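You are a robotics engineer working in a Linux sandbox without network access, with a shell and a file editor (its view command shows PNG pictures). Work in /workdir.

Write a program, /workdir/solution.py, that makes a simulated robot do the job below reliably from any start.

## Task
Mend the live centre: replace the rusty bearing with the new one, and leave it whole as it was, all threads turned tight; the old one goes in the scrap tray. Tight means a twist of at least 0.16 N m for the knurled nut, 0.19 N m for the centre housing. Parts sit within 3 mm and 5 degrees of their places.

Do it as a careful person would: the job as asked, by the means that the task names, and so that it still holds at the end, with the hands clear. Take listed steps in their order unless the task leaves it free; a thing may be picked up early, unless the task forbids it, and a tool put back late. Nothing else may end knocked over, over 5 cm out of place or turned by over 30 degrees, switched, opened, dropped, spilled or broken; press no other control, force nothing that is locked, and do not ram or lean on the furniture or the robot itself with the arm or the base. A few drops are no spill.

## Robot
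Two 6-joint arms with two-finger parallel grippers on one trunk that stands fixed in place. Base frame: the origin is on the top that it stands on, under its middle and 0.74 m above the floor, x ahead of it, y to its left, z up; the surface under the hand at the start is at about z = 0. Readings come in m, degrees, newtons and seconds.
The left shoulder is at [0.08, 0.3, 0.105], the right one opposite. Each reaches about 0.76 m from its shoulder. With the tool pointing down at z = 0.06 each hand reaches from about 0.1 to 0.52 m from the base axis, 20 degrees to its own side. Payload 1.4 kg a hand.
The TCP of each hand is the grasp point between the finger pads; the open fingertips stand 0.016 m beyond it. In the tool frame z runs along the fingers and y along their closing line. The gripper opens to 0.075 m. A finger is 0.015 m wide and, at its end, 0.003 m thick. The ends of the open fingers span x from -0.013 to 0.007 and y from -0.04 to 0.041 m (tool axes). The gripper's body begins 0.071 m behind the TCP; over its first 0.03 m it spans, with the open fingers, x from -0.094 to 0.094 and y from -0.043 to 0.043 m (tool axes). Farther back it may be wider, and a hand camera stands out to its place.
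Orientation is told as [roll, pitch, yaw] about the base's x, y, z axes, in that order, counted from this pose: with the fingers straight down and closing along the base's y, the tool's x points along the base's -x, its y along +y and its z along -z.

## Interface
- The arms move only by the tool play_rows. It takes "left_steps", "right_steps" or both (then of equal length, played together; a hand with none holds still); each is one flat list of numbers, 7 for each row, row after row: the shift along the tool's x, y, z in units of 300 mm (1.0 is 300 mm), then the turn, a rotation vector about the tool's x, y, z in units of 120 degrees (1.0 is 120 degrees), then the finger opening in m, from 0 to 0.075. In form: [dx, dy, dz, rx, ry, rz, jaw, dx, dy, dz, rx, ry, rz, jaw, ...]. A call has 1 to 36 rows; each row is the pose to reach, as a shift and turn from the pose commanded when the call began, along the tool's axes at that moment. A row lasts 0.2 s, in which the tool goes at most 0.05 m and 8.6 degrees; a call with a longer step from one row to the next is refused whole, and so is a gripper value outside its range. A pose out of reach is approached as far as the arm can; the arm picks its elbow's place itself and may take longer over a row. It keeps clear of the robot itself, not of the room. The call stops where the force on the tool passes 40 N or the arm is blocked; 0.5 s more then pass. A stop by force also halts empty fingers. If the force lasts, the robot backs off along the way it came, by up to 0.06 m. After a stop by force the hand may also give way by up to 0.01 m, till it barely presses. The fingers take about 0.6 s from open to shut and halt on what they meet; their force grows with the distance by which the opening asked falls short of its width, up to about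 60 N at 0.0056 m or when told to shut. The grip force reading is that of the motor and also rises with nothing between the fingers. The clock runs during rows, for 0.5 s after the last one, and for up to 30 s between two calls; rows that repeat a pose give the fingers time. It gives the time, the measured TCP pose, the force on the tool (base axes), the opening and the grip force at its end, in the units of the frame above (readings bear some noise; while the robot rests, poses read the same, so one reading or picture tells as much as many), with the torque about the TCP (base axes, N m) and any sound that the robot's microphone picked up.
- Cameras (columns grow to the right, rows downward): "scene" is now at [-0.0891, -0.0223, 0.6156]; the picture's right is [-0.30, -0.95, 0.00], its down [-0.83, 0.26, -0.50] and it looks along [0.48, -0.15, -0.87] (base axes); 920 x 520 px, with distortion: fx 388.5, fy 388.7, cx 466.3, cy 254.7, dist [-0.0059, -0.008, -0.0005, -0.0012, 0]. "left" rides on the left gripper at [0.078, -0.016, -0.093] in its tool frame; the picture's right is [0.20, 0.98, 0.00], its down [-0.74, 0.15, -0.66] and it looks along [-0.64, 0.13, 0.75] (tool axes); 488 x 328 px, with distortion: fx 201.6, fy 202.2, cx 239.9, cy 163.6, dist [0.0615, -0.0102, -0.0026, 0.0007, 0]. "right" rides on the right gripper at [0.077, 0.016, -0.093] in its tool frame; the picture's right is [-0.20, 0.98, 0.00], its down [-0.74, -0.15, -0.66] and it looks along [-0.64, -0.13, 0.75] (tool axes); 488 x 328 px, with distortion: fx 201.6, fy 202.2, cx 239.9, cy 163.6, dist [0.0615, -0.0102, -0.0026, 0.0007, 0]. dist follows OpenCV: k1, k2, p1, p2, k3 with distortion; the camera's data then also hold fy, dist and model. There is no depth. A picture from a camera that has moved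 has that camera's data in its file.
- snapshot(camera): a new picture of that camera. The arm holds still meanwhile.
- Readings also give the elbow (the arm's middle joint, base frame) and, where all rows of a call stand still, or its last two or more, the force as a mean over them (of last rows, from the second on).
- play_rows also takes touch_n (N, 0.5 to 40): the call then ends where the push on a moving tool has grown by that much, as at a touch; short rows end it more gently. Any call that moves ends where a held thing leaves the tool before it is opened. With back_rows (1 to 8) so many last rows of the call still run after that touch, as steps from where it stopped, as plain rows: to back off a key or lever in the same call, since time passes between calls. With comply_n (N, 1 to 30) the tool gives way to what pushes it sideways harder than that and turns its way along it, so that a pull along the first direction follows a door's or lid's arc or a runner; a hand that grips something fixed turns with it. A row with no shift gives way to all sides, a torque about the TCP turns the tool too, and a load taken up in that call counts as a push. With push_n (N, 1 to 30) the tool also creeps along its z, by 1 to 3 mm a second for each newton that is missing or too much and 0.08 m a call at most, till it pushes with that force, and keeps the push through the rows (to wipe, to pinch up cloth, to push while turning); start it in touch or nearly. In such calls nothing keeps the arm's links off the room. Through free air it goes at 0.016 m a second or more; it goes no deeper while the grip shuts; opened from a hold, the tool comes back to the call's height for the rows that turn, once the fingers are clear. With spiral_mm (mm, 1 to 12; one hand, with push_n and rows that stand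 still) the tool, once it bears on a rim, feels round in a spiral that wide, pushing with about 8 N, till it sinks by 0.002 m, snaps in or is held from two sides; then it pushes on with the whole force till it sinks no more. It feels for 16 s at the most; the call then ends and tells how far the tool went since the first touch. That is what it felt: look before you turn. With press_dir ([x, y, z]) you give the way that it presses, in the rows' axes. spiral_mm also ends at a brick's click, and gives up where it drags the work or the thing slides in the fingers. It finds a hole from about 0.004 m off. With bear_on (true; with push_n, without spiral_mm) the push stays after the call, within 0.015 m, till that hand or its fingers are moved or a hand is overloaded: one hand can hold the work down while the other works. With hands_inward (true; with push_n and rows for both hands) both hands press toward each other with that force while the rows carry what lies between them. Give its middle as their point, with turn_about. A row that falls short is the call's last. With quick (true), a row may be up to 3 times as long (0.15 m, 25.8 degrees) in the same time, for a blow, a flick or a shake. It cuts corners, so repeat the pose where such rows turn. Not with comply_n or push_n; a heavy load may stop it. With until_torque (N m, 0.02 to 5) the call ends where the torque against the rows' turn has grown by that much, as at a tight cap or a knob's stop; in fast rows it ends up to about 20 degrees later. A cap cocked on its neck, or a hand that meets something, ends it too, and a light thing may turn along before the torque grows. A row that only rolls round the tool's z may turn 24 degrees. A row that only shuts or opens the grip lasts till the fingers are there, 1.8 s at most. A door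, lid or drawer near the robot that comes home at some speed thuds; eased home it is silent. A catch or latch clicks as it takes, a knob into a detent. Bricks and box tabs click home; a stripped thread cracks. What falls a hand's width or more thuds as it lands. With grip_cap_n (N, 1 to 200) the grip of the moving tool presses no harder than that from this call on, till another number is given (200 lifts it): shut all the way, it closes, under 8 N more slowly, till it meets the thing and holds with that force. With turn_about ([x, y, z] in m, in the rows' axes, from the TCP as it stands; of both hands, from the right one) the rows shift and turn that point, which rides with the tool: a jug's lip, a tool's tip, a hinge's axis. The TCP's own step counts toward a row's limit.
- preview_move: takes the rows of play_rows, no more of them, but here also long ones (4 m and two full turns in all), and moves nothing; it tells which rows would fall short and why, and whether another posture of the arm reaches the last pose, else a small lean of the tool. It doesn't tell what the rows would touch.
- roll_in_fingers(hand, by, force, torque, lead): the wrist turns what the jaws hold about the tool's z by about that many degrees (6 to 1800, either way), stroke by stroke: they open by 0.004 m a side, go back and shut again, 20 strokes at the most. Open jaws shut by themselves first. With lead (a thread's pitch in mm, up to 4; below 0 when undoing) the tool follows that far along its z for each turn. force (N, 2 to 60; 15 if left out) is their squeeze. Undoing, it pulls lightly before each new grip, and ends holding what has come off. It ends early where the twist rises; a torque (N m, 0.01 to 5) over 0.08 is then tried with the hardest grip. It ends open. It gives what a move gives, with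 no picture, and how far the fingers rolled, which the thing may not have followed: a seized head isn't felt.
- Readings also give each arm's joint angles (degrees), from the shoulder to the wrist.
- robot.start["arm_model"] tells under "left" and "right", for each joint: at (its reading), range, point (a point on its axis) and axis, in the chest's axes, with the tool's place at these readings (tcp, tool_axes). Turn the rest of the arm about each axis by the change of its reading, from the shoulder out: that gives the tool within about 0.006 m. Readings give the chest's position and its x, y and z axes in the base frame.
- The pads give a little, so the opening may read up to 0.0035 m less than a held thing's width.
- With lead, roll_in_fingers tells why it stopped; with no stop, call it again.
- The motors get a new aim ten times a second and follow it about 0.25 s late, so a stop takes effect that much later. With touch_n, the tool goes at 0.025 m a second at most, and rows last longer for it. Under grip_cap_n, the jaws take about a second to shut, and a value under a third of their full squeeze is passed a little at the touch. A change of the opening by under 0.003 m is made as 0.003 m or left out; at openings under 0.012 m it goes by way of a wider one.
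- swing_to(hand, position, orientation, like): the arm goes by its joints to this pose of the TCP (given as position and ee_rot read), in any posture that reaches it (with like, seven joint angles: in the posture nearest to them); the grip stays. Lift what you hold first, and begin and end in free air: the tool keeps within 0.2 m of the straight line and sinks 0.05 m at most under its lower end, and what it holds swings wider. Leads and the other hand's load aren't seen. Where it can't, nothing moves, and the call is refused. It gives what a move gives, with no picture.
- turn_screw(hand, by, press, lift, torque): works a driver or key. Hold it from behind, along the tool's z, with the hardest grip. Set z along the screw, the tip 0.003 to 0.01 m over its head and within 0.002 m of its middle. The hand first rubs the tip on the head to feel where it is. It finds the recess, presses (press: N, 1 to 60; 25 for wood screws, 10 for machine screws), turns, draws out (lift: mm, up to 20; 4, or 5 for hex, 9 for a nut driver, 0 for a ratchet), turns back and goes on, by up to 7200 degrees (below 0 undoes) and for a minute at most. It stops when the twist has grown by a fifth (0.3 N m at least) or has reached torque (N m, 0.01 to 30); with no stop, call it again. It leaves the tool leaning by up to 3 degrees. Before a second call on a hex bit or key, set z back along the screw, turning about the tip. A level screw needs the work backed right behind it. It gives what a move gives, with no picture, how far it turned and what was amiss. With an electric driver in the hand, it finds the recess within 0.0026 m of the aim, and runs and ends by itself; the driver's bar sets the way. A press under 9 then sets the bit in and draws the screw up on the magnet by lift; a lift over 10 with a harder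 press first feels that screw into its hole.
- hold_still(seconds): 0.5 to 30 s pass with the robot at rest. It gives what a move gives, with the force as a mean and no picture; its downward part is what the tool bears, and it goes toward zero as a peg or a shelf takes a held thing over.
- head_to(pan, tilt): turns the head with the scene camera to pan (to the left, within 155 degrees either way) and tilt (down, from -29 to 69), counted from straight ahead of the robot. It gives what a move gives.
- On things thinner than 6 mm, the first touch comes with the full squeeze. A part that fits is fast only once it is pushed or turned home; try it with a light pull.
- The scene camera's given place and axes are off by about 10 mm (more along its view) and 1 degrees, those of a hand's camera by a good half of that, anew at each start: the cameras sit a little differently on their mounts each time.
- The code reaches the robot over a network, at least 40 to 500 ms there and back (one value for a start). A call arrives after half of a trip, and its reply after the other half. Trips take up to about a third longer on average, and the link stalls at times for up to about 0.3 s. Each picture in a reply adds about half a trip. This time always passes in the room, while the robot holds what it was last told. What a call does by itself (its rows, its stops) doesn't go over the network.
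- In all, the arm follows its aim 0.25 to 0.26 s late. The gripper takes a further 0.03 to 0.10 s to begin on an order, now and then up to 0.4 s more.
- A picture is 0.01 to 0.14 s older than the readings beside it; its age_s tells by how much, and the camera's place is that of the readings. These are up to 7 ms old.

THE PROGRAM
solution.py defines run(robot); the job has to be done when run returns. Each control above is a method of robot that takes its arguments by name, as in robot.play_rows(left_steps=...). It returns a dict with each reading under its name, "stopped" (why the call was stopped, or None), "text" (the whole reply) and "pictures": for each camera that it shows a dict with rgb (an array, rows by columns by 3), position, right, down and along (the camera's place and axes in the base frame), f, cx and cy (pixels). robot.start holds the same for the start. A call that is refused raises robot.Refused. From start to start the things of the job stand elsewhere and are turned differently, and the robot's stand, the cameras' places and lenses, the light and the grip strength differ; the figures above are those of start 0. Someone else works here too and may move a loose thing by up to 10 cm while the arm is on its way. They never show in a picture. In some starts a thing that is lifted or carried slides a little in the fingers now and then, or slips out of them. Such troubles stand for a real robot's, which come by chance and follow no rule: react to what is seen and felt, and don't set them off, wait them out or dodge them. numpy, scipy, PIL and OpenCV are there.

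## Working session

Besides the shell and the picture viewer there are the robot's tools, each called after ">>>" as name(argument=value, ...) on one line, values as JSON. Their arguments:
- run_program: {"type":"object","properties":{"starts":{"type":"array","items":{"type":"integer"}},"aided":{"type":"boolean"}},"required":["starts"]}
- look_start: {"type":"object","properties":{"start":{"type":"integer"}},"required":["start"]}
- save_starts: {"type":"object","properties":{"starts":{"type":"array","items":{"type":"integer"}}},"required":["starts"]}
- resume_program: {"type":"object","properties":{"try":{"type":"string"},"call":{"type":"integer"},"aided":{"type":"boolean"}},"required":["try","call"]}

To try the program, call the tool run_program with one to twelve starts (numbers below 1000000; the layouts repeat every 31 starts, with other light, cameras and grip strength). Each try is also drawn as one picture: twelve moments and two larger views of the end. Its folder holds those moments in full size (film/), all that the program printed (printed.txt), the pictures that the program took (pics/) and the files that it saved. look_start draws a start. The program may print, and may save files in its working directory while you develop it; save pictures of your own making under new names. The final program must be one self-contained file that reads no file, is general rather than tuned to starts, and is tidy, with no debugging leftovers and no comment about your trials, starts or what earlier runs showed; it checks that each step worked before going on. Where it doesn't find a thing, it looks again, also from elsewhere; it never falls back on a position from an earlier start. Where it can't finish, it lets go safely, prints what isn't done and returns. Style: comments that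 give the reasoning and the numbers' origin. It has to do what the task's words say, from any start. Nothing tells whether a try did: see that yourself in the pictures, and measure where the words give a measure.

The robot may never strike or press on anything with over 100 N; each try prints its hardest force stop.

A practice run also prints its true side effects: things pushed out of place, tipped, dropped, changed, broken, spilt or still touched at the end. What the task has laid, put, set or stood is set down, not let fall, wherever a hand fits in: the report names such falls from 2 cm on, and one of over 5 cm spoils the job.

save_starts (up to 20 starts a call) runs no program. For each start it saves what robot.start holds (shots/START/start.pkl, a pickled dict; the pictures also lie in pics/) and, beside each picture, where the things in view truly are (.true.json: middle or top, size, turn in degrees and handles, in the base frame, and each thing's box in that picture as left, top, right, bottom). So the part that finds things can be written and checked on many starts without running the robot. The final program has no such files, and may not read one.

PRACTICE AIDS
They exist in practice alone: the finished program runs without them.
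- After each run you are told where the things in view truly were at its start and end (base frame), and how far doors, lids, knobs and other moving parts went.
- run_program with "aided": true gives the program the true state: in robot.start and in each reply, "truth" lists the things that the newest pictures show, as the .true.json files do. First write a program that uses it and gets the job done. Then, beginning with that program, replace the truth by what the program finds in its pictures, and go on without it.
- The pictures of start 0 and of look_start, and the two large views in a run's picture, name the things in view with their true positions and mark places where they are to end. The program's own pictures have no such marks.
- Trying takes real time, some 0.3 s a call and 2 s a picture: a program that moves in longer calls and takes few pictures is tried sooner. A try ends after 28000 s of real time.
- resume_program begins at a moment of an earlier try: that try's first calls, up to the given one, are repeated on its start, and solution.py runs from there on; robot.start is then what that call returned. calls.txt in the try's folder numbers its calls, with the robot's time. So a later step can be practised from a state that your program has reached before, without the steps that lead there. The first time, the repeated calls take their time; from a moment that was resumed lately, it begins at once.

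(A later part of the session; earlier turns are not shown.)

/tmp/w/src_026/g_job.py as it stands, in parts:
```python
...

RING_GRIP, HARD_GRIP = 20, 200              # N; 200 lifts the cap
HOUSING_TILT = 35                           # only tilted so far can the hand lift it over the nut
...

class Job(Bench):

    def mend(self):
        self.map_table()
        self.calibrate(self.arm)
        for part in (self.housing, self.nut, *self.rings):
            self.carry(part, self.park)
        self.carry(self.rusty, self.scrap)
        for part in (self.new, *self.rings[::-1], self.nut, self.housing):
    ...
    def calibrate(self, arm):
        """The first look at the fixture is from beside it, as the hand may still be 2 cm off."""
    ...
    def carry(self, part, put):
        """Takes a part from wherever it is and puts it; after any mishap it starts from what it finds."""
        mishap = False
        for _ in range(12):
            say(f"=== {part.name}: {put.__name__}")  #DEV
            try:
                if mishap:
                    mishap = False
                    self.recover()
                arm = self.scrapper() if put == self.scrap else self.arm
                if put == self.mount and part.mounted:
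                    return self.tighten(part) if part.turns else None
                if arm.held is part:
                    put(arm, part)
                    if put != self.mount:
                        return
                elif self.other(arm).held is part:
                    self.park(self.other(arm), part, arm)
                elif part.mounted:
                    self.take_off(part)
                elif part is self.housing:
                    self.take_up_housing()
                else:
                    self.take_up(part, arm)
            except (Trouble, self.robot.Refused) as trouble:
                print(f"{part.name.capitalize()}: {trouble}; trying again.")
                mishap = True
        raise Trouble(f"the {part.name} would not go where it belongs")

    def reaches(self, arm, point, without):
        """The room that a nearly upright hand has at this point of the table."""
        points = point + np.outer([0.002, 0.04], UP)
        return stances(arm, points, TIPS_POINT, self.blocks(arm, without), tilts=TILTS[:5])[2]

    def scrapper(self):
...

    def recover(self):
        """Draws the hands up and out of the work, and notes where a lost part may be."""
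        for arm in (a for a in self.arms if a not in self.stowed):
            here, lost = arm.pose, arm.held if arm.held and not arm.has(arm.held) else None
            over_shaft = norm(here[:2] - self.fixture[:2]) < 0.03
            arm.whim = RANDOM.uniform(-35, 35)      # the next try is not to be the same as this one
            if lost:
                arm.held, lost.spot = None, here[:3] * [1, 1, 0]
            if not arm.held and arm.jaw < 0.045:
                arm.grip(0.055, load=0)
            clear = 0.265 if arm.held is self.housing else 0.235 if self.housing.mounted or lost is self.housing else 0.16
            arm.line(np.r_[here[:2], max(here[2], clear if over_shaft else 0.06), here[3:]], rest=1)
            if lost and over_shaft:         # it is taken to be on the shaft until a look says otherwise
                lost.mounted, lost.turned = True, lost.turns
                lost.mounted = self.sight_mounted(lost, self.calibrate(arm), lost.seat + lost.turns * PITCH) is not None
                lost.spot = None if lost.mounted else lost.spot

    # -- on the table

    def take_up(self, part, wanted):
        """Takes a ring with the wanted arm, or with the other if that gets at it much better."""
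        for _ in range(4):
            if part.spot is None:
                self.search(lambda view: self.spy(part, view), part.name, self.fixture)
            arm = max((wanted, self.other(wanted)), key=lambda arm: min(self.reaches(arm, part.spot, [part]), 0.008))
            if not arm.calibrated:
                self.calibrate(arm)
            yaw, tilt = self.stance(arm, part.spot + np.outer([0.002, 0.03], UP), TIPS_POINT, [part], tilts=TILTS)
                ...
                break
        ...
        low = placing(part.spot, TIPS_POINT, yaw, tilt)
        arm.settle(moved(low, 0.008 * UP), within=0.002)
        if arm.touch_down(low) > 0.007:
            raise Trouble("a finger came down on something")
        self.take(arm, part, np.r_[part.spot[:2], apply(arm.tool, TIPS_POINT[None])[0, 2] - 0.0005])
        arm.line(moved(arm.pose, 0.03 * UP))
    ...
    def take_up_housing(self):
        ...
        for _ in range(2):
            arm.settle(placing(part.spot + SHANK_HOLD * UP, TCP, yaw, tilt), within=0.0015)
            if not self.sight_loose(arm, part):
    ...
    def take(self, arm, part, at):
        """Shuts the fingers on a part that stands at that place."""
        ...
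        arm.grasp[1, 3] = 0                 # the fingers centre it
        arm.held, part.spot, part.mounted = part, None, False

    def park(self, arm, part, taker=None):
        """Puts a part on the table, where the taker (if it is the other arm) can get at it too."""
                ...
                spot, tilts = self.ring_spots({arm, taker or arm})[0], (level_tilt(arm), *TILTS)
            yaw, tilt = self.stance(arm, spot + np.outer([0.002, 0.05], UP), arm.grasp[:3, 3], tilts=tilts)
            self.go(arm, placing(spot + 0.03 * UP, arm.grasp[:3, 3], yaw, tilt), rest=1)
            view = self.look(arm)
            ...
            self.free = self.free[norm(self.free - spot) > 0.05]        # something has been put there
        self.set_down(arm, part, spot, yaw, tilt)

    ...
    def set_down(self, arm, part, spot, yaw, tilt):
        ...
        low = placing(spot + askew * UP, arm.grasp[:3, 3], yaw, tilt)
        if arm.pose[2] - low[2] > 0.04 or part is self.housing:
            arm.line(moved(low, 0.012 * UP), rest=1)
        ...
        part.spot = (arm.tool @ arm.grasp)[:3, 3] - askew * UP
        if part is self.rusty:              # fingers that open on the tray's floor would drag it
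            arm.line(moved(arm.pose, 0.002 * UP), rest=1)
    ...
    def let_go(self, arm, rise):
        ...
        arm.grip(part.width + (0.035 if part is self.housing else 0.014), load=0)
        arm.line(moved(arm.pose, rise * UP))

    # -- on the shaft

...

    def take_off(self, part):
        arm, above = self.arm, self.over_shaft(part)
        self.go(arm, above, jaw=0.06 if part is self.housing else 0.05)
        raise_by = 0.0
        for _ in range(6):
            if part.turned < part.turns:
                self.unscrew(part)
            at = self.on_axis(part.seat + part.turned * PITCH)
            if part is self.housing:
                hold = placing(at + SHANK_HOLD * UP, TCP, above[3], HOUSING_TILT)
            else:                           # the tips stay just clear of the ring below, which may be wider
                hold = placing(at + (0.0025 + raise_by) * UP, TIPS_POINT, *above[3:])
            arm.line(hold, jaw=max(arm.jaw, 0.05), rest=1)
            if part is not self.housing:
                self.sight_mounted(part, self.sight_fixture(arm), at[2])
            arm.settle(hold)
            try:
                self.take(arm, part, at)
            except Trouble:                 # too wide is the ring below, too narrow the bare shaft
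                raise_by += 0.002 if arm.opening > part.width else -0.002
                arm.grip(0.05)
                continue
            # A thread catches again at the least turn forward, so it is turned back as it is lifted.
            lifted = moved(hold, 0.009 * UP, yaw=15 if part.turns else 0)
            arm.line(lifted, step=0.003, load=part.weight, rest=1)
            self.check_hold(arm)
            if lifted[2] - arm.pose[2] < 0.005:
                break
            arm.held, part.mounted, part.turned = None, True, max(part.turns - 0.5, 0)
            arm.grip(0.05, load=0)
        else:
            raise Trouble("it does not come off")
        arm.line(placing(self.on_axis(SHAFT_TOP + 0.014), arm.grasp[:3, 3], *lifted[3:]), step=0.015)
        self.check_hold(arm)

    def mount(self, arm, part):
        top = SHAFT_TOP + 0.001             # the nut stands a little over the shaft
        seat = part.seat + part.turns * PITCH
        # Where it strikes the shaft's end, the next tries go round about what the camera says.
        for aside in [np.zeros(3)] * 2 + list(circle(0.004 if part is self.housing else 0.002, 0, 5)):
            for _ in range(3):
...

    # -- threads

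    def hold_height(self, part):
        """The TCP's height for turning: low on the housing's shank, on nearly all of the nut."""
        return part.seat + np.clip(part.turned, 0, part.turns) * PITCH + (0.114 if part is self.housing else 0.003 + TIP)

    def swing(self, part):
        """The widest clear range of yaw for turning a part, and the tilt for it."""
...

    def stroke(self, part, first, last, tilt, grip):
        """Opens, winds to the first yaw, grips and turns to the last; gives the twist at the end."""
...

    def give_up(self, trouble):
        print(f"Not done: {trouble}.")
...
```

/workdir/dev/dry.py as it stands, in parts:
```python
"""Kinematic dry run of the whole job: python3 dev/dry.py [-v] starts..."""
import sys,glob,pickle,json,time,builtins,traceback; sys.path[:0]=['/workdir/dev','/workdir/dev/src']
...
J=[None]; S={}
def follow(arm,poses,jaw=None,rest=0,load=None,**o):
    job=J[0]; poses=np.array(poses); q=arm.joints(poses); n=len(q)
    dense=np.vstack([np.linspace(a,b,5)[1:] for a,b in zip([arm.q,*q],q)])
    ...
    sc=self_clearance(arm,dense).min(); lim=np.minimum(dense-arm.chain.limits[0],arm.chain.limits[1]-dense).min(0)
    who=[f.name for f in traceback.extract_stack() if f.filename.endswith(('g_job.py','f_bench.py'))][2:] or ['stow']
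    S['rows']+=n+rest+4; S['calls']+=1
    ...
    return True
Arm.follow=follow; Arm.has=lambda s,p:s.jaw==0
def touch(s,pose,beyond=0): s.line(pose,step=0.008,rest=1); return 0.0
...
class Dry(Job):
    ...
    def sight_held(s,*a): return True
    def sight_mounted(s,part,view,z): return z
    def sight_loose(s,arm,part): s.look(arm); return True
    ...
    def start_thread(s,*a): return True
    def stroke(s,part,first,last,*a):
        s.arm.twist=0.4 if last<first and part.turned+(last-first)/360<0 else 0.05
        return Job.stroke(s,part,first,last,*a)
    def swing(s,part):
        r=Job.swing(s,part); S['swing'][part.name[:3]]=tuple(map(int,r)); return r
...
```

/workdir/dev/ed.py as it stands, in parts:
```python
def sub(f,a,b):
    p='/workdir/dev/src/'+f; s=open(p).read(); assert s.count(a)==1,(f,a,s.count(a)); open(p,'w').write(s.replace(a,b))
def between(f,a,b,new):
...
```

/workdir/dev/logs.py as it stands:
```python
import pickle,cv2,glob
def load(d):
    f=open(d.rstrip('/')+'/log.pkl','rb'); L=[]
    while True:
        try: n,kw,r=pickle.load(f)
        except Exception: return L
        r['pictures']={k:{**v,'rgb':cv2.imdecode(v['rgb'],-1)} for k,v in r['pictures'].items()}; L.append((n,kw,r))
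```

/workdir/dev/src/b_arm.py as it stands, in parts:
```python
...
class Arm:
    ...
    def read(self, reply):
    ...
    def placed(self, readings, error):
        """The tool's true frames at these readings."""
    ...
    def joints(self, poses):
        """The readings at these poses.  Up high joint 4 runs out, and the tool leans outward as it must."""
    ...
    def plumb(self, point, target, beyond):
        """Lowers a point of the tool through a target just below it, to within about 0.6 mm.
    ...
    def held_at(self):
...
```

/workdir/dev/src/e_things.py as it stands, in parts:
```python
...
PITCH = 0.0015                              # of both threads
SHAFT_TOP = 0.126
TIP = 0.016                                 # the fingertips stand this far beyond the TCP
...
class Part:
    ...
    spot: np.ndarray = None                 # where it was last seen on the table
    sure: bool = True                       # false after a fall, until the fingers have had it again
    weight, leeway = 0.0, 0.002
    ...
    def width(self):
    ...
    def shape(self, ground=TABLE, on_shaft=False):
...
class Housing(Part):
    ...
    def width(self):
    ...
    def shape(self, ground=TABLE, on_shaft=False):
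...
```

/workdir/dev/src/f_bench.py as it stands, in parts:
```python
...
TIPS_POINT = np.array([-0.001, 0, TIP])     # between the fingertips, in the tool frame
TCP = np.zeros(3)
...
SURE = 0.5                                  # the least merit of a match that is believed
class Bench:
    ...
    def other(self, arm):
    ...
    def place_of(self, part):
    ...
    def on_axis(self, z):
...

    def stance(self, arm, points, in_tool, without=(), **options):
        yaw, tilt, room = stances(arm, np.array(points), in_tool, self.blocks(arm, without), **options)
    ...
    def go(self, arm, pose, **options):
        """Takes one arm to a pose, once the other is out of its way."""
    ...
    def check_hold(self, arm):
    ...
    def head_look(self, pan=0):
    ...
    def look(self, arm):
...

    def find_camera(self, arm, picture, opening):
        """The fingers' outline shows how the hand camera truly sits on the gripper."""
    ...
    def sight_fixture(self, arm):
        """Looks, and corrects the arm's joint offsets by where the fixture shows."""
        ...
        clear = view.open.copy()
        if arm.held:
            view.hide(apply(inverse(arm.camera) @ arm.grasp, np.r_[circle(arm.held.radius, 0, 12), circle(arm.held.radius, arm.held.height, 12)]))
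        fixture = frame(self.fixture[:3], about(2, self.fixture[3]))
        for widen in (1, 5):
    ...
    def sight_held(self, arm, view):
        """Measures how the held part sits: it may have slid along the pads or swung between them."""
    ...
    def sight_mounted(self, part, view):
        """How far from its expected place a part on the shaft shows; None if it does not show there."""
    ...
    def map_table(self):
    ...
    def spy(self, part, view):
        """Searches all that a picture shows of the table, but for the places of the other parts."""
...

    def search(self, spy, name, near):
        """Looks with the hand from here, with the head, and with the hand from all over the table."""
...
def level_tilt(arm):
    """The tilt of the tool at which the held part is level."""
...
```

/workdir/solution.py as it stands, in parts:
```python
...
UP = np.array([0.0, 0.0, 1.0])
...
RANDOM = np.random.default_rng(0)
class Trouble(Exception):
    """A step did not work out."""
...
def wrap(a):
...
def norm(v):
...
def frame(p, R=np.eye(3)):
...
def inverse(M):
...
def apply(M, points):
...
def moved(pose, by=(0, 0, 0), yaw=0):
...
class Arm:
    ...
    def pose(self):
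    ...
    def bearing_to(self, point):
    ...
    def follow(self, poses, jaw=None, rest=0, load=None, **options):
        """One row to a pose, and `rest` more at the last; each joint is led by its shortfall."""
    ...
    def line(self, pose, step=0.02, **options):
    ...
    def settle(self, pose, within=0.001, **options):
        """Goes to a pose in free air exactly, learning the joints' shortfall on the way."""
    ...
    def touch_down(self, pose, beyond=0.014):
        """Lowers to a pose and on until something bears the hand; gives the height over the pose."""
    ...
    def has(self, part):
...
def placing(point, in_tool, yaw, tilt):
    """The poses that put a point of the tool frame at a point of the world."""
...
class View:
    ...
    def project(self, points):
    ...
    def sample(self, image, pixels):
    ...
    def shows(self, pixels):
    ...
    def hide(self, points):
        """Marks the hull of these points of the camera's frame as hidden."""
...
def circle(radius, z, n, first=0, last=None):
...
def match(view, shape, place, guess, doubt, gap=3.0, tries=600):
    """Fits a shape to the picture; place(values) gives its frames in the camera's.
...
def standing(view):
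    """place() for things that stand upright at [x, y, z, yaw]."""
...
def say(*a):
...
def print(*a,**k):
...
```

```bash
cd /workdir && grep -c "held thing" runs/026_start*/out.txt; grep -n -B6 -A3 "held thing" runs/026_start25/out.txt | cut -c1-230 | head -70; grep -n -B3 -A3 "held thing" runs/026_start1/out.txt runs/026_start15/out.txt| cut -c1-260 | head -50
```

```text
runs/026_start1/out.txt:1
runs/026_start14/out.txt:1
runs/026_start15/out.txt:1
runs/026_start25/out.txt:9
runs/026_start4/out.txt:0
runs/026_start9/out.txt:7
739-  stroke turned -0.50 twist 0.15 lag [-0.06 -1.24  0.78 -0.86 -0.21  2.69]
740-PRINT Knurled nut: it does not get tight; trying again.
741-=== knurled nut: mount
742-    #315 t=592.1 play_ r n=3 p=[189.8, -104.5, 134.4] e=[3.2, 0.5, 31.0] F=[-1.0, -2.5, -1.6] Tz=0.04 o=0.0553 g=0.1 
743-    #316 t=593.5 play_ r n=4 p=[191.2, -103.5, 158.5] e=[3.2, 0.3, 31.3] F=[-1.4, -2.0, -1.9] Tz=-0.03 o=0.0553 g=0.1 
744-  swing (np.int64(245), np.int64(-125), np.int64(120), 0)
745:    #317 t=599.2 play_ r n=24 p=[175.2, -126.5, 138.1] e=[3.0, 4.6, 58.8] F=[-0.2, 1.1, 0.9] Tz=-0.01 o=0.0 g=40.4 ['stopped in row 17 (right hand): the held thing left the tool; the commanded pose is now the measured one']
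746-  stroke turned -1.17 twist 0.01 lag [0. 0. 0. 0. 0. 0.]
747-PRINT Knurled nut: the fingers lost it in turning; trying again.
748-=== knurled nut: mount
749-    #318 t=600.8 play_ r n=3 p=[175.3, -126.7, 138.1] e=[3.1, 4.6, 58.8] F=[-0.4, -0.4, -0.3] Tz=-0.02 o=0.0549 g=0.1 
750-    #319 t=601.8 play_ r n=2 p=[178.2, -122.7, 158.8] e=[3.0, 2.1, 58.7] F=[0.1, 1.3, -1.4] Tz=-0.03 o=0.0549 g=0.1 
751-  swing (np.int64(245), np.int64(-125), np.int64(120), 0)
752:    #320 t=607.6 play_ r n=23 p=[168.7, -121.0, 138.8] e=[3.3, 5.9, 35.4] F=[0.6, 0.6, 0.5] Tz=-0.01 o=0.0 g=39.9 ['stopped in row 17 (right hand): the held thing left the tool; the commanded pose is now the measured one']
753-  stroke turned -1.17 twist 0.01 lag [0. 0. 0. 0. 0. 0.]
754-PRINT Knurled nut: the fingers lost it in turning; trying again.
755-=== knurled nut: mount
756-    #321 t=609.2 play_ r n=3 p=[168.3, -121.2, 139.0] e=[3.5, 6.1, 35.4] F=[0.3, -0.3, 0.4] Tz=-0.04 o=0.0553 g=0.0 
757-    #322 t=610.2 play_ r n=2 p=[171.9, -118.4, 160.6] e=[3.9, 3.5, 35.6] F=[-0.2, 0.8, -0.9] Tz=-0.06 o=0.0553 g=0.1 
758-  swing (np.int64(245), np.int64(-125), np.int64(120), 0)
759:    #323 t=616.1 play_ r n=24 p=[167.2, -118.4, 139.5] e=[2.9, 6.4, 27.9] F=[0.8, 0.8, 0.0] Tz=0.0 o=0.0 g=40.0 ['stopped in row 18 (right hand): the held thing left the tool; the commanded pose is now the measured one']
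760-  stroke turned -1.17 twist 0.0 lag [0. 0. 0. 0. 0. 0.]
761-PRINT Knurled nut: the fingers lost it in turning; trying again.
762-=== knurled nut: mount
763-    #324 t=617.7 play_ r n=3 p=[168.3, -118.2, 140.5] e=[3.3, 5.9, 27.8] F=[1.5, 2.6, 1.0] Tz=-0.04 o=0.0546 g=0.2 
764-    #325 t=618.7 play_ r n=2 p=[170.7, -115.8, 159.5] e=[4.0, 4.3, 28.0] F=[0.0, 0.8, -1.3] Tz=-0.05 o=0.0546 g=0.1 
765-  swing (np.int64(245), np.int64(-125), np.int64(120), 0)
766:    #326 t=624.9 play_ r n=25 p=[167.6, -118.0, 140.3] e=[3.0, 6.2, 25.4] F=[-0.1, -0.2, 0.2] Tz=0.02 o=0.0 g=40.0 ['stopped in row 19 (right hand): the held thing left the tool; the commanded pose is now the measured one']
767-  stroke turned -1.17 twist 0.02 lag [0. 0. 0. 0. 0. 0.]
768-PRINT Knurled nut: the fingers lost it in turning; trying again.
769-=== knurled nut: mount
770-    #327 t=626.5 play_ r n=3 p=[168.4, -117.3, 140.4] e=[3.3, 5.8, 25.6] F=[0.9, 1.9, 1.4] Tz=-0.02 o=0.0549 g=0.1 
771-    #328 t=627.5 play_ r n=2 p=[171.7, -114.0, 160.6] e=[3.9, 4.4, 25.4] F=[0.4, 0.9, -0.4] Tz=0.05 o=0.0549 g=0.0 
772-  swing (np.int64(245), np.int64(-125), np.int64(120), 0)
773:    #329 t=633.4 play_ r n=25 p=[168.4, -119.4, 139.9] e=[2.9, 6.0, 29.8] F=[0.0, -1.3, -0.2] Tz=-0.02 o=0.0 g=40.2 ['stopped in row 19 (right hand): the held thing left the tool; the commanded pose is now the measured one']
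774-  stroke turned -1.17 twist 0.02 lag [0. 0. 0. 0. 0. 0.]
775-PRINT Knurled nut: the fingers lost it in turning; trying again.
776-=== knurled nut: mount
777-    #330 t=635.0 play_ r n=3 p=[169.1, -119.4, 140.9] e=[3.2, 5.6, 30.1] F=[0.9, 2.5, 1.0] Tz=-0.08 o=0.0553 g=0.2 
778-    #331 t=636.0 play_ r n=2 p=[172.3, -117.3, 161.8] e=[3.9, 3.9, 29.7] F=[-1.1, 0.8, -1.7] Tz=0.03 o=0.0553 g=0.1 
779-  swing (np.int64(245), np.int64(-125), np.int64(120), 0)
780:    #332 t=642.6 play_ r n=25 p=[166.3, -100.0, 143.2] e=[1.9, 8.4, -20.6] F=[-0.2, 0.6, -1.0] Tz=0.0 o=0.0 g=40.2 ['stopped in row 22 (right hand): the held thing left the tool; the commanded pose is now the measured one']
781-  stroke turned -1.17 twist 0.0 lag [0. 0. 0. 0. 0. 0.]
782-PRINT Knurled nut: the fingers lost it in turning; trying again.
783-=== knurled nut: mount
784-    #333 t=644.2 play_ r n=3 p=[167.5, -98.3, 143.5] e=[1.8, 8.5, -20.6] F=[-2.0, -0.6, -2.0] Tz=0.01 o=0.0546 g=0.1 
785-    #334 t=645.2 play_ r n=2 p=[169.4, -98.6, 163.5] e=[2.7, 7.5, -20.5] F=[1.0, 0.0, -1.8] Tz=0.01 o=0.0546 g=0.0 
786-  swing (np.int64(245), np.int64(-125), np.int64(120), 0)
787:    #335 t=651.3 play_ r n=27 p=[167.6, -118.5, 140.1] e=[3.0, 6.2, 27.7] F=[-0.1, 0.8, 0.5] Tz=0.02 o=0.0 g=39.5 ['stopped in row 21 (right hand): the held thing left the tool; the commanded pose is now the measured one']
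788-  stroke turned -1.17 twist 0.02 lag [0. 0. 0. 0. 0. 0.]
789-PRINT Knurled nut: the fingers lost it in turning; trying again.
790-=== knurled nut: mount
791-    #336 t=652.9 play_ r n=3 p=[168.3, -117.9, 140.4] e=[3.3, 5.9, 27.8] F=[0.2, 0.6, -0.2] Tz=0.0 o=0.0546 g=0.0 
792-    #337 t=653.9 play_ r n=2 p=[170.9, -115.3, 160.4] e=[4.0, 4.3, 27.8] F=[-0.2, 0.2, -1.2] Tz=0.0 o=0.0546 g=0.0 
793-  swing (np.int64(245), np.int64(-125), np.int64(120), 0)
794:    #338 t=659.9 play_ r n=25 p=[168.1, -119.9, 139.5] e=[2.9, 6.4, 29.9] F=[-0.5, 0.2, 1.7] Tz=-0.01 o=0.0 g=40.4 ['stopped in row 19 (right hand): the held thing left the tool; the commanded pose is now the measured one']
795-  stroke turned -1.17 twist 0.01 lag [0. 0. 0. 0. 0. 0.]
796-PRINT Knurled nut: the fingers lost it in turning; trying again.
797-=== knurled nut: mount
798-    #339 t=661.5 play_ r n=3 p=[169.5, -118.9, 140.0] e=[3.4, 5.6, 29.9] F=[0.8, 3.0, 1.3] Tz=-0.01 o=0.0553 g=0.0 
799-    #340 t=662.5 play_ r n=2 p=[171.9, -116.4, 160.2] e=[4.0, 4.0, 30.0] F=[-0.9, 1.2, -0.7] Tz=-0.04 o=0.0553 g=0.0 
800-  swing (np.int64(245), np.int64(-125), np.int64(120), 0)
801:    #341 t=668.0 play_ r n=25 p=[176.5, -127.1, 137.5] e=[3.0, 4.6, 60.7] F=[0.8, 0.3, 0.9] Tz=0.01 o=0.0 g=39.8 ['stopped in row 18 (right hand): the held thing left the tool; the commanded pose is now the measured one']
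802-  stroke turned -1.17 twist 0.01 lag [0. 0. 0. 0. 0. 0.]
803-PRINT Knurled nut: the fingers lost it in turning; trying again.
804-PRINT Not done: the knurled nut would not go where it belongs.
runs/026_start1/out.txt-326-    #131 t=279.9 play_ l n=3 p=[187.4, 180.9, 114.7] e=[-2.3, -2.6, -9.9] F=[-0.9, 1.4, 0.3] Tz=-0.03 o=0.0307 g=18.7 
runs/026_start1/out.txt-327-    #132 t=281.7 play_ l n=6 p=[186.4, 182.3, 122.9] e=[-2.4, -2.1, -9.8] F=[-1.5, 1.5, -2.5] Tz=0.02 o=0.0307 g=18.5 
runs/026_start1/out.txt-328-        T red bearing [0.19, 0.19, 0.11] tilt 0 z [0.105, 0.114]
runs/026_start1/out.txt:329:    #133 t=284.2 play_ l n=4 p=[186.3, 183.4, 158.0] e=[-2.5, -2.4, -9.9] F=[-2.2, -0.3, -1.5] Tz=0.0 o=0.0023 g=0.1 ['stopped in row 4 (left hand): the held thing left the tool; the commanded pose is now the measured one']
runs/026_start1/out.txt-330-        T red bearing [0.19, 0.19, 0.102] tilt 0 z [0.097, 0.106]
runs/026_start1/out.txt-331-PRINT Red bearing: the red bearing slipped out; trying again.
runs/026_start1/out.txt-332-=== red bearing: park
--
runs/026_start15/out.txt-304-    #136 t=302.3 play_ r n=3 p=[133.6, -108.8, 69.4] e=[2.0, -0.1, 64.6] F=[0.0, -3.3, 0.6] Tz=-0.04 o=0.0339 g=17.0 
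runs/026_start15/out.txt-305-    #137 t=304.2 play_ r n=6 p=[133.0, -110.3, 77.0] e=[1.9, 0.3, 64.4] F=[1.8, -0.8, -2.9] Tz=0.03 o=0.0339 g=16.7 
runs/026_start15/out.txt-306-        T rusty bearing [0.14, -0.11, 0.065] tilt 0 z [0.059, 0.07]
runs/026_start15/out.txt:307:    #138 t=306.3 play_ r n=7 p=[134.8, -109.3, 139.1] e=[1.9, 0.4, 63.8] F=[0.1, -1.9, -1.9] Tz=0.04 o=0.0164 g=0.0 ['stopped in row 5 (right hand): the held thing left the tool; the commanded pose is now the measured one']
runs/026_start15/out.txt-308-        T rusty bearing [0.14, -0.11, 0.058] tilt 0 z [0.052, 0.063]
runs/026_start15/out.txt-309-PRINT Rusty bearing: the rusty bearing slipped out; trying again.
runs/026_start15/out.txt-310-=== rusty bearing: scrap
```

```bash
cd /workdir && cat > /tmp/w/ed2.py <<'EOF'
import sys; sys.path.insert(0,'/workdir/dev')
from ed import *
f='e_things.py'
sub(f,"    sure: bool = True ","    shift: np.ndarray = None                # how far off the axis it seemed to be while it was on it\n    sure: bool = True ")
f='f_bench.py'
sub(f,'''    def stance(self, arm, points''','''    def seeming_axis(self, part, z):
        """The plate shows the shaft's top only to 1.5 mm; the uppermost parts have shown the rest."""
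        shifts = [p.shift for p in ([part] if part is self.housing else [self.nut, *self.rings[:2]]) if p.shift is not None]
        return self.on_axis(z) + (np.median(shifts, 0) if shifts else 0)

    def stance(self, arm, points''')
between(f,"        if arm.held:\n            view.hide(","        fixture = frame(self.fixture","        self.hide_held(arm, view)\n")
sub(f,'''    def find_camera(self''','''    def hide_held(self, arm, view):
        if arm.held:
            corners = np.vstack([circle(arm.held.radius + 0.001, z, 12) for z in (-0.001, arm.held.height + 0.001)])
            view.hide(apply(inverse(arm.camera) @ arm.grasp, corners))

    def find_camera(self''')
sub(f,'''    def search(self, spy''','''    def watch(self):
        """Someone may move the housing, the one loose thing that is tall enough to be in the arm's way."""
        part = self.housing
        if part.spot is not None:
            view = self.head_look()
            if view.shows(view.project(part.spot + circle(part.radius, np.mean(part.BAND), 8))).all():
                seen = match(view, part.shape(), standing(view), [*part.spot[:2], 0, 0], [0.007, 0.007, 0.002, 1], gap=2)
                say("  watch", seen)  #DEV
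                if seen.merit < SURE:
                    self.spy(part, view)

    def is_bare(self, arm, view, spot):
        """Whether the table is empty for 35 mm round a spot, as far as it shows past the held part."""
        self.hide_held(arm, view)
        pixels = view.project(spot + np.vstack([circle(r, 0, int(r * 1500)) for r in np.arange(0.005, 0.036, 0.005)]))
        table = view.sample(view.layers[..., 3], pixels)[view.shows(pixels)]
        say("  bare", len(table), [int((table < t).sum()) for t in (0.02, 0.05, 0.1, 0.2, 0.3, 0.5)])  #DEV
        return (table < 0.05).sum() < 6     # even half a ring covers more of the 207 points

    def search(self, spy''')
f='g_job.py'
between(f,"RING_GRIP, HARD_GRIP","class Job",'''RING_GRIP, HARD_GRIP = 35, 200              # N; 200 lifts the cap
HOUSING_TILT = 35                           # only tilted so far can the hand lift it over the nut
SHANK_HOLD = 0.119                          # the TCP over the housing's rim, when carrying it
TIGHT = 0.26                                # N m: a third more than the 0.19 that is asked
# A stop comes late, so the grip is set to slip before a thread could strip.  The pads' friction
# is about 0.38, so a grip of F slips at a twist of 0.38 F times the part's width.
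SLIP_TWIST = 0.40


''')
between(f,"        mishap = False\n        for _ in range(12)","    def reaches",'''        mishap = False
        self.watch()
        for _ in range(16):
            say(f"=== {part.name}: {put.__name__}")  #DEV
            try:
                if mishap:
                    mishap = False
                    self.recover()
                    self.watch()
                arm = self.scrapper() if put == self.scrap else self.arm
                if put == self.mount and part.mounted and part.sure:
                    return self.tighten(part) if part.turns else None
                if arm.held is part:
                    put(arm, part)
                    if put != self.mount:
                        return
                elif self.other(arm).held is part:
                    self.park(self.other(arm), part, arm)
                elif part.mounted:
                    self.take_off(part)
                elif part is self.housing:
                    self.take_up_housing()
                else:
                    self.take_up(part, arm)
            except (Trouble, self.robot.Refused) as trouble:
                print(f"{part.name.capitalize()}: {trouble}; trying again.")
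                mishap = True
        raise Trouble(f"the {part.name} would not go where it belongs")

''')
between(f,"    def recover(self)","    # -- on the table",'''    def recover(self):
        """Takes stock after a mishap, and draws the hands up and out of the work."""
        for arm in (a for a in self.arms if a not in self.stowed):
            arm.whim = RANDOM.uniform(-35, 35)      # the next try is not to be the same as this one
            part, over_shaft = arm.held, norm(arm.pose[:2] - self.fixture[:2]) < 0.025
            if part and not arm.has(part):          # over the shaft it is taken to have fallen onto that
                part.spot = None if over_shaft else arm.held_at * [1, 1, 0]
                arm.held, part.mounted, part.turned, part.sure = None, over_shaft, part.turns, False
            elif part:
                self.sight_held(arm, self.look(arm))
                if over_shaft and arm.held_at[2] < SHAFT_TOP + 0.008:   # not clear of it: back down it goes
                    self.slide_down(arm, part, arm.pose)
                    arm.held, part.mounted, part.turned, part.sure = None, True, part.turns, False
            if arm.held:
                rise = 0 if over_shaft else 0.04 - arm.held_at[2]
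            else:
                arm.grip(max(arm.jaw, 0.055), load=0)
                round_housing = self.place_of(self.housing) is not None and norm(arm.pose[:2] - self.place_of(self.housing)[:2]) < 0.04
                rise = (self.place_of(self.housing)[2] + 0.19 if round_housing else 0.16 if over_shaft else 0.06) - arm.pose[2]
            if rise > 0.003:
                arm.line(moved(arm.pose, rise * UP), rest=1)

''')
sub(f,'''        arm.settle(moved(low, 0.008 * UP), within=0.002)
''','''        arm.settle(moved(low, 0.008 * UP), within=0.0025)
''')
sub(f,"apply(arm.tool, TIPS_POINT[None])[0, 2] - 0.0005])","apply(arm.tool, TIPS_POINT[None])[0, 2] - 0.002])")
sub(f,"            arm.settle(placing(part.spot + SHANK_HOLD * UP, TCP, yaw, tilt), within=0.0015)","            arm.settle(placing(part.spot + SHANK_HOLD * UP, TCP, yaw, tilt))")
sub(f,"        arm.held, part.spot, part.mounted = part, None, False\n","        arm.held, arm.taken, arm.pinch = part, arm.grasp, arm.opening\n        part.spot, part.mounted, part.sure = None, False, True\n")
between(f,"            self.go(arm, placing(spot + 0.03 * UP, arm.grasp","        self.set_down(arm, part, spot, yaw, tilt)",'''            self.go(arm, placing(spot + 0.06 * UP, arm.grasp[:3, 3], yaw, tilt), rest=1)
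            view = self.look(arm)
            self.sight_held(arm, view)
            if part is self.housing:
                tilt = level_tilt(arm)
                break
            if self.is_bare(arm, view, spot):
                break
            self.free = self.free[norm(self.free - spot) > 0.04]        # something has been put there
''')
sub(f,"yaw, tilt = self.stance(arm, spot + np.outer([0.002, 0.05], UP), arm.grasp","yaw, tilt = self.stance(arm, spot + np.outer([0.002, 0.06], UP), arm.grasp")
between(f,"        if arm.pose[2] - low[2] > 0.04 or part","        if part is self.rusty:",'''        arm.line(moved(low, 0.014 * UP), rest=1)
        over = arm.touch_down(low, 0.022)
        self.check_hold(arm)
        if over > (0.007 if spot in self.free else 0.014):      # the tray's height is less well known
            self.free = self.free[norm(self.free - spot) > 0.04]
            raise Trouble("it came down on something")
        part.spot = arm.held_at - askew * UP
''')
sub(f,"if over > (0.007 if spot in self.free else 0.014):      #","if over > (0.014 if part is self.rusty else 0.008):     #")
between(f,"    def take_off(self, part)","    # -- threads",'''    def take_off(self, part):
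        arm, above = self.arm, self.over_shaft(part)
        self.go(arm, above, jaw=0.06 if part is self.housing else 0.05)
        raise_by = 0.0
        for _ in range(7):
            if part.turned < part.turns:
                self.unscrew(part)
            at = self.place_of(part)
            if part is self.housing:
                hold = placing(at + SHANK_HOLD * UP, TCP, above[3], HOUSING_TILT)
            else:                           # the tips stay just clear of the ring below, which may be wider
                hold = placing(at + (0.0025 + raise_by) * UP, TIPS_POINT, *above[3:])
            arm.line(hold, jaw=max(arm.jaw, 0.05), rest=1)
            # Tilted for the housing, the camera looks over the fixture.
            shift = self.sight_mounted(part, self.look(arm) if part is self.housing else self.sight_fixture(arm))
            if part.shift is None and part.sure:
                part.shift = shift
            if part is self.housing and shift is not None:
                at, hold = at + shift, moved(hold, shift)
            arm.settle(hold)
            try:
                self.take(arm, part, at)
            except Trouble:                 # too wide is the ring below, too narrow the bare shaft
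                raise_by += 0.002 if arm.opening > part.width else -0.002
                if raise_by < -0.003 and not part.sure:
                    part.mounted = False
                    raise Trouble("it is not on the shaft") from None
                arm.grip(0.05)
                continue
            # A thread catches again at the least turn forward, so it is turned back as it is lifted.
            lifted = moved(hold, 0.009 * UP, yaw=15 if part.turns else 0)
            arm.line(lifted, step=0.003, load=part.weight, rest=1)
            self.check_hold(arm)
            if lifted[2] - arm.pose[2] < 0.005:
                break
            arm.held, part.mounted, part.turned = None, True, max(part.turns - 0.5, 0)
            arm.grip(0.05, load=0)
        else:
            raise Trouble("it does not come off")
        arm.line(placing(self.seeming_axis(part, SHAFT_TOP + 0.014), arm.grasp[:3, 3], *lifted[3:]), step=0.015)
        self.check_hold(arm)

    def mount(self, arm, part):
        # Where it strikes the shaft's end, the next tries go round about what the camera says.
        for aside in np.r_[np.zeros((2, 3)), circle(0.1 * part.radius, 0, 3), circle(0.18 * part.radius, 0, 5)]:
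            level = self.hover(arm, part)
            if level is None:
                break
            arm.plumb(arm.grasp[:3, 3], self.seeming_axis(part, SHAFT_TOP) + aside, 0.006 if part is self.nut else 0.01)
            self.check_hold(arm)
            say("  dipped to", (arm.held_at - self.seeming_axis(part, SHAFT_TOP)) * 1000)  #DEV
            if self.start_thread(arm) if part is self.nut else (
                    arm.held_at[2] < self.seeming_axis(part, SHAFT_TOP - 0.004)[2] and self.slide_down(arm, part, level)):
                part.mounted, part.turned = True, part.turns
                return self.let_go(arm, 0 if part.turns else SHAFT_TOP + 0.016 + TIP - arm.pose[2])
            print(f"The {part.name} did not go on; trying again.")
            arm.line(moved(level, 0.002 * UP, yaw=10 if part.turns else 0), step=0.012)
            self.check_hold(arm)
        self.park(arm, part)                # it sits badly in the fingers, and is taken afresh

    def hover(self, arm, part):
        """Holds a part 9 mm over the shaft; gives the pose that has it level there, if there is one."""
        for _ in range(3):
            tilt = level_tilt(arm) if abs(level_tilt(arm)) > 2 else 0
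            ends = [self.seeming_axis(part, z) for z in (part.seat + part.turns * PITCH, SHAFT_TOP + 0.009)]
            try:
                level = placing(ends[1], arm.grasp[:3, 3], *self.stance(arm, ends, arm.grasp[:3, 3], ["shaft"], tilts=(tilt,), give=4))
            except Trouble:
                return None
            above = placing(ends[1], arm.grasp[:3, 3], level[3], tilt + 2.5)    # the shoulder's dip takes that back
            if norm(arm.pose[:2] - self.fixture[:2]) > 0.03:
                self.go(arm, moved(above, 0.006 * UP))
            arm.line(above, rest=2)
            self.check_hold(arm)
            self.sight_held(arm, self.look(arm) if part is self.housing else self.sight_fixture(arm))
            off = arm.held_at - ends[1]
            if norm(off[:2]) < 0.005 and abs(off[2]) < 0.0035 and abs(level_tilt(arm) - tilt) < 3:
                break
        return placing(ends[1], arm.grasp[:3, 3], *level[3:])

    def slide_down(self, arm, part, level):
        """Lowers a part that is round the shaft; tells whether it has got to its seat."""
        def at(z):
            return placing(self.seeming_axis(part, z), arm.grasp[:3, 3], *level[3:])

        seat = part.seat + part.turns * PITCH
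        # Short stages keep the push small if it jams: the arm gives about 1 mm for each newton.
        for z in np.arange(arm.held_at[2] - 0.018, seat + 0.004, -0.02):
            arm.line(at(z), step=0.008, rest=1)
            self.check_hold(arm)
            say(f"  stage {z:.3f} residual {(arm.pose-at(z))[:3]*1000}")  #DEV
            if arm.pose[2] - at(z)[2] > 0.007:
                return False
        over = arm.touch_down(at(seat), 0.012)
        self.check_hold(arm)
        return over < 0.005

    def start_thread(self, arm):
        """Turns the nut forward under the push that it has; if it has caught, a light pull does not lift it."""
        arm.line(moved(arm.pose, -0.003 * UP, yaw=-45))
        low = arm.pose
        arm.line(moved(low, 0.007 * UP), rest=1)
        self.check_hold(arm)
        say(f"  pull: rose {(arm.pose[2]-low[2])*1000:.1f}")  #DEV
        return arm.pose[2] - low[2] < 0.004

''')
sub(f,'''        arm.line(moved(arm.pose, rise * UP))

    # -- on the shaft''','''        if rise:
            arm.line(moved(arm.pose, rise * UP))

    # -- on the shaft''')
sub(f,"(0.114 if part is self.housing else 0.003 + TIP)","(0.114 if part is self.housing else 0.001 + TIP)")
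between(f,"    def stroke(self","    def give_up",'''    def stroke(self, part, first, last, tilt, grip, pace=23, **options):
        """Opens, winds to the first yaw, grips and turns to the last; tells whether the twist stopped it."""
        arm, bearing = self.arm, self.arm.bearing_to(self.fixture)

        def at(yaw):
            return np.r_[self.on_axis(self.hold_height(part)), bearing + yaw, tilt]

        def rows(a, b, pace):
            n = int(norm((b - a)[3:]) / pace + norm((b - a)[:3]) / 0.02) + 1
            return a + np.r_[np.arange(1, n), n - 0.25, n][:, None] / n * (b - a)

        here, start = arm.pose, at(first)
        here[3] = bearing + wrap(here[3] - bearing)
        arm.follow(rows(here, start, 23), jaw=part.width + 0.018, rest=1)
        say("  wound off", (arm.pose - start)[:3] * 1000)  #DEV
        arm.settle(start, 0.004)
        arm.grip(0.0, grip_cap_n=grip)
        if not arm.has(part):
            raise Trouble("the fingers missed it")
        before = part.turned
        part.turned += (last - first) / 360
        done = arm.follow(rows(start, at(last), pace), **options)
        turned = abs(wrap(arm.pose[3] - bearing) - first)
        part.turned = before + np.sign(last - first) * max(turned - 3, 0) / 360     # 3 degrees go in wind-up
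        say(f"  stroke turned {part.turned:.2f} by {turned:.0f}", arm.stopped)  #DEV
        if not arm.has(part) or not done and "torque" not in arm.stopped:
            raise Trouble("the fingers lost it in turning")
        return not done

    def reach_round(self, part):
        """Lowers the open fingers round a threaded part and looks; gives the swing for turning it."""
        arm = self.arm
        if norm(arm.pose[:2] - self.fixture[:2]) > 0.02:
            self.go(arm, self.over_shaft(part), jaw=0.055)
        low, high, tilt = self.swing(part)
        yaw = arm.bearing_to(self.fixture) + np.clip(0, low, high)
        arm.line(np.r_[self.on_axis(self.hold_height(part)), yaw, tilt], jaw=max(arm.jaw, 0.05), rest=1)
        shift = self.sight_mounted(part, self.sight_fixture(arm))
        if shift is not None and abs(shift[2]) > 0.003:     # the count of its turns has gone wrong
            part.turned = np.clip(part.turned + shift[2] / PITCH, 0, part.turns)
        elif part is self.nut and part.shift is None:
            part.shift = shift
        return self.swing(part)

    def unscrew(self, part):
        arm, (low, high, tilt) = self.arm, self.reach_round(part)
        while part.turned < part.turns + 0.2:
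            self.stroke(part, low, high, tilt, HARD_GRIP)
        part.turned = part.turns
        arm.grip(part.width + 0.02)
        arm.line(np.r_[arm.pose[:3], arm.bearing_to(self.fixture) + (low + high) / 2, tilt])

    def tighten(self, part):
        """Runs a part down until the twist stops the hand, and then once more in a slow stroke."""
        arm, (low, high, tilt) = self.arm, self.reach_round(part)
        grip = SLIP_TWIST / (0.38 * part.width) + 3     # the grip comes out 3 N under its cap
        middle, tight = (low + high) / 2, False
        for _ in range(int((part.turned + 2.5) * 360 / (high - low)) + 1):
            tight = (self.stroke(part, high, low, tilt, grip * (1.3 if part.turned < -1 else 1), until_torque=TIGHT)
                     and self.stroke(part, min(middle + 20, high), max(middle - 20, low), tilt, grip, pace=3, until_torque=TIGHT))
            if tight:
                break
        part.turned = max(part.turned, 0) if tight else part.turns
        arm.grip(0.05)
        self.reach_round(part)
        if not tight or part.turned > 1.7:  # 2.5 mm short of its seat
            part.sure = False
            raise Trouble("it sticks on its thread" if tight else "it turns without getting tight")
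        part.turned = 0
        arm.line(np.r_[self.on_axis(0.237 if part is self.housing else 0.158), arm.pose[3:]])
        print(f"The {part.name} is tight.")

''')
EOF
python3 /tmp/w/ed2.py && cat > dev/x9.py <<'EOF'
def run(robot):
    job=Job(robot); job.map_table(); job.calibrate(job.arm); arm=job.arm
    def cycle(part,n):
        for k in range(n):
            say('--- CYCLE',part.name,k)
            job.carry(part,job.park)
            job.take_up_housing() if part is job.housing else job.take_up(part,arm)
            for j in range(2):
                job.mount(arm,part)
                if part.mounted and j==0: job.take_off(part)
                if not arm.held: break
    cycle(job.housing,1); job.carry(job.housing,job.park)
    cycle(job.nut,2); job.carry(job.nut,job.park)
    cycle(job.rings[0],2)
    job.carry(job.nut,job.mount); job.carry(job.housing,job.mount)
EOF
python3 dev/build.py dev dev/x9.py; python3 -m pyflakes solution.py 2>/dev/null | head
```

```text
1768 lines
```

```bash
cd /workdir && python3 - <<'EOF'
s=open('dev/dry.py').read()
s=s.replace("""def follow(arm,poses,jaw=None,rest=0,load=None,**o):
    job=J[0]; poses=np.array(poses); q=arm.joints(poses); n=len(q)""","""def follow(arm,q,jaw=None,rest=0,load=None,**o):
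    job=J[0]; poses=arm.placed(q,arm.error)[:,:3,3]; n=len(q)
    if 'until_torque' in o and J[0].now.turned<0: arm.stopped='torque'; return False""")
s=s.replace("Arm.follow=follow","Arm.steer=follow")
s=s.replace("def sight_mounted(s,part,view,z): return z","def sight_mounted(s,part,view): return np.zeros(3)\n    def watch(s): pass\n    def is_bare(s,*a): return True")
a=s.index("    def stroke(s,part"); b=s.index("    def swing(s")
s=s[:a]+"""    def stroke(s,part,first,last,*a,**k):
        s.now=part; t=part.turned; r=Job.stroke(s,part,first,last,*a,**k)
        if r: part.turned=0
        return r
"""+s[b:]
open('dev/dry.py','w').write(s)
EOF
python3 dev/dry.py 9 14 15
```

```text
9 right ok t~604 calls 301 looks 40 cpu 13 swing {'cen': (-120, 120, 0), 'knu': (-120, 120, 0)} hous 27 [('cen', 'r', 165, -540), ('rus', 'r', 204, -391)]
14 left ok t~614 calls 312 looks 43 cpu 13 swing {'cen': (-120, 125, 0), 'knu': (-120, 125, 0)} hous 21 [('cen', 'l', 225, 435), ('rus', 'l', 75, -105), ('rus', 'r', 202, -241)]
15 right ok t~629 calls 323 looks 43 cpu 14 swing {'cen': (-85, 80, 0), 'knu': (-125, 125, 0)} hous 21 [('cen', 'r', 315, -525), ('rus', 'r', 138, -460), ('new', 'l', 120, 90)]
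       new bearing:mount take_up room -2 (start -2) ball 18 block 6 self 68 lim j4 48.2
```

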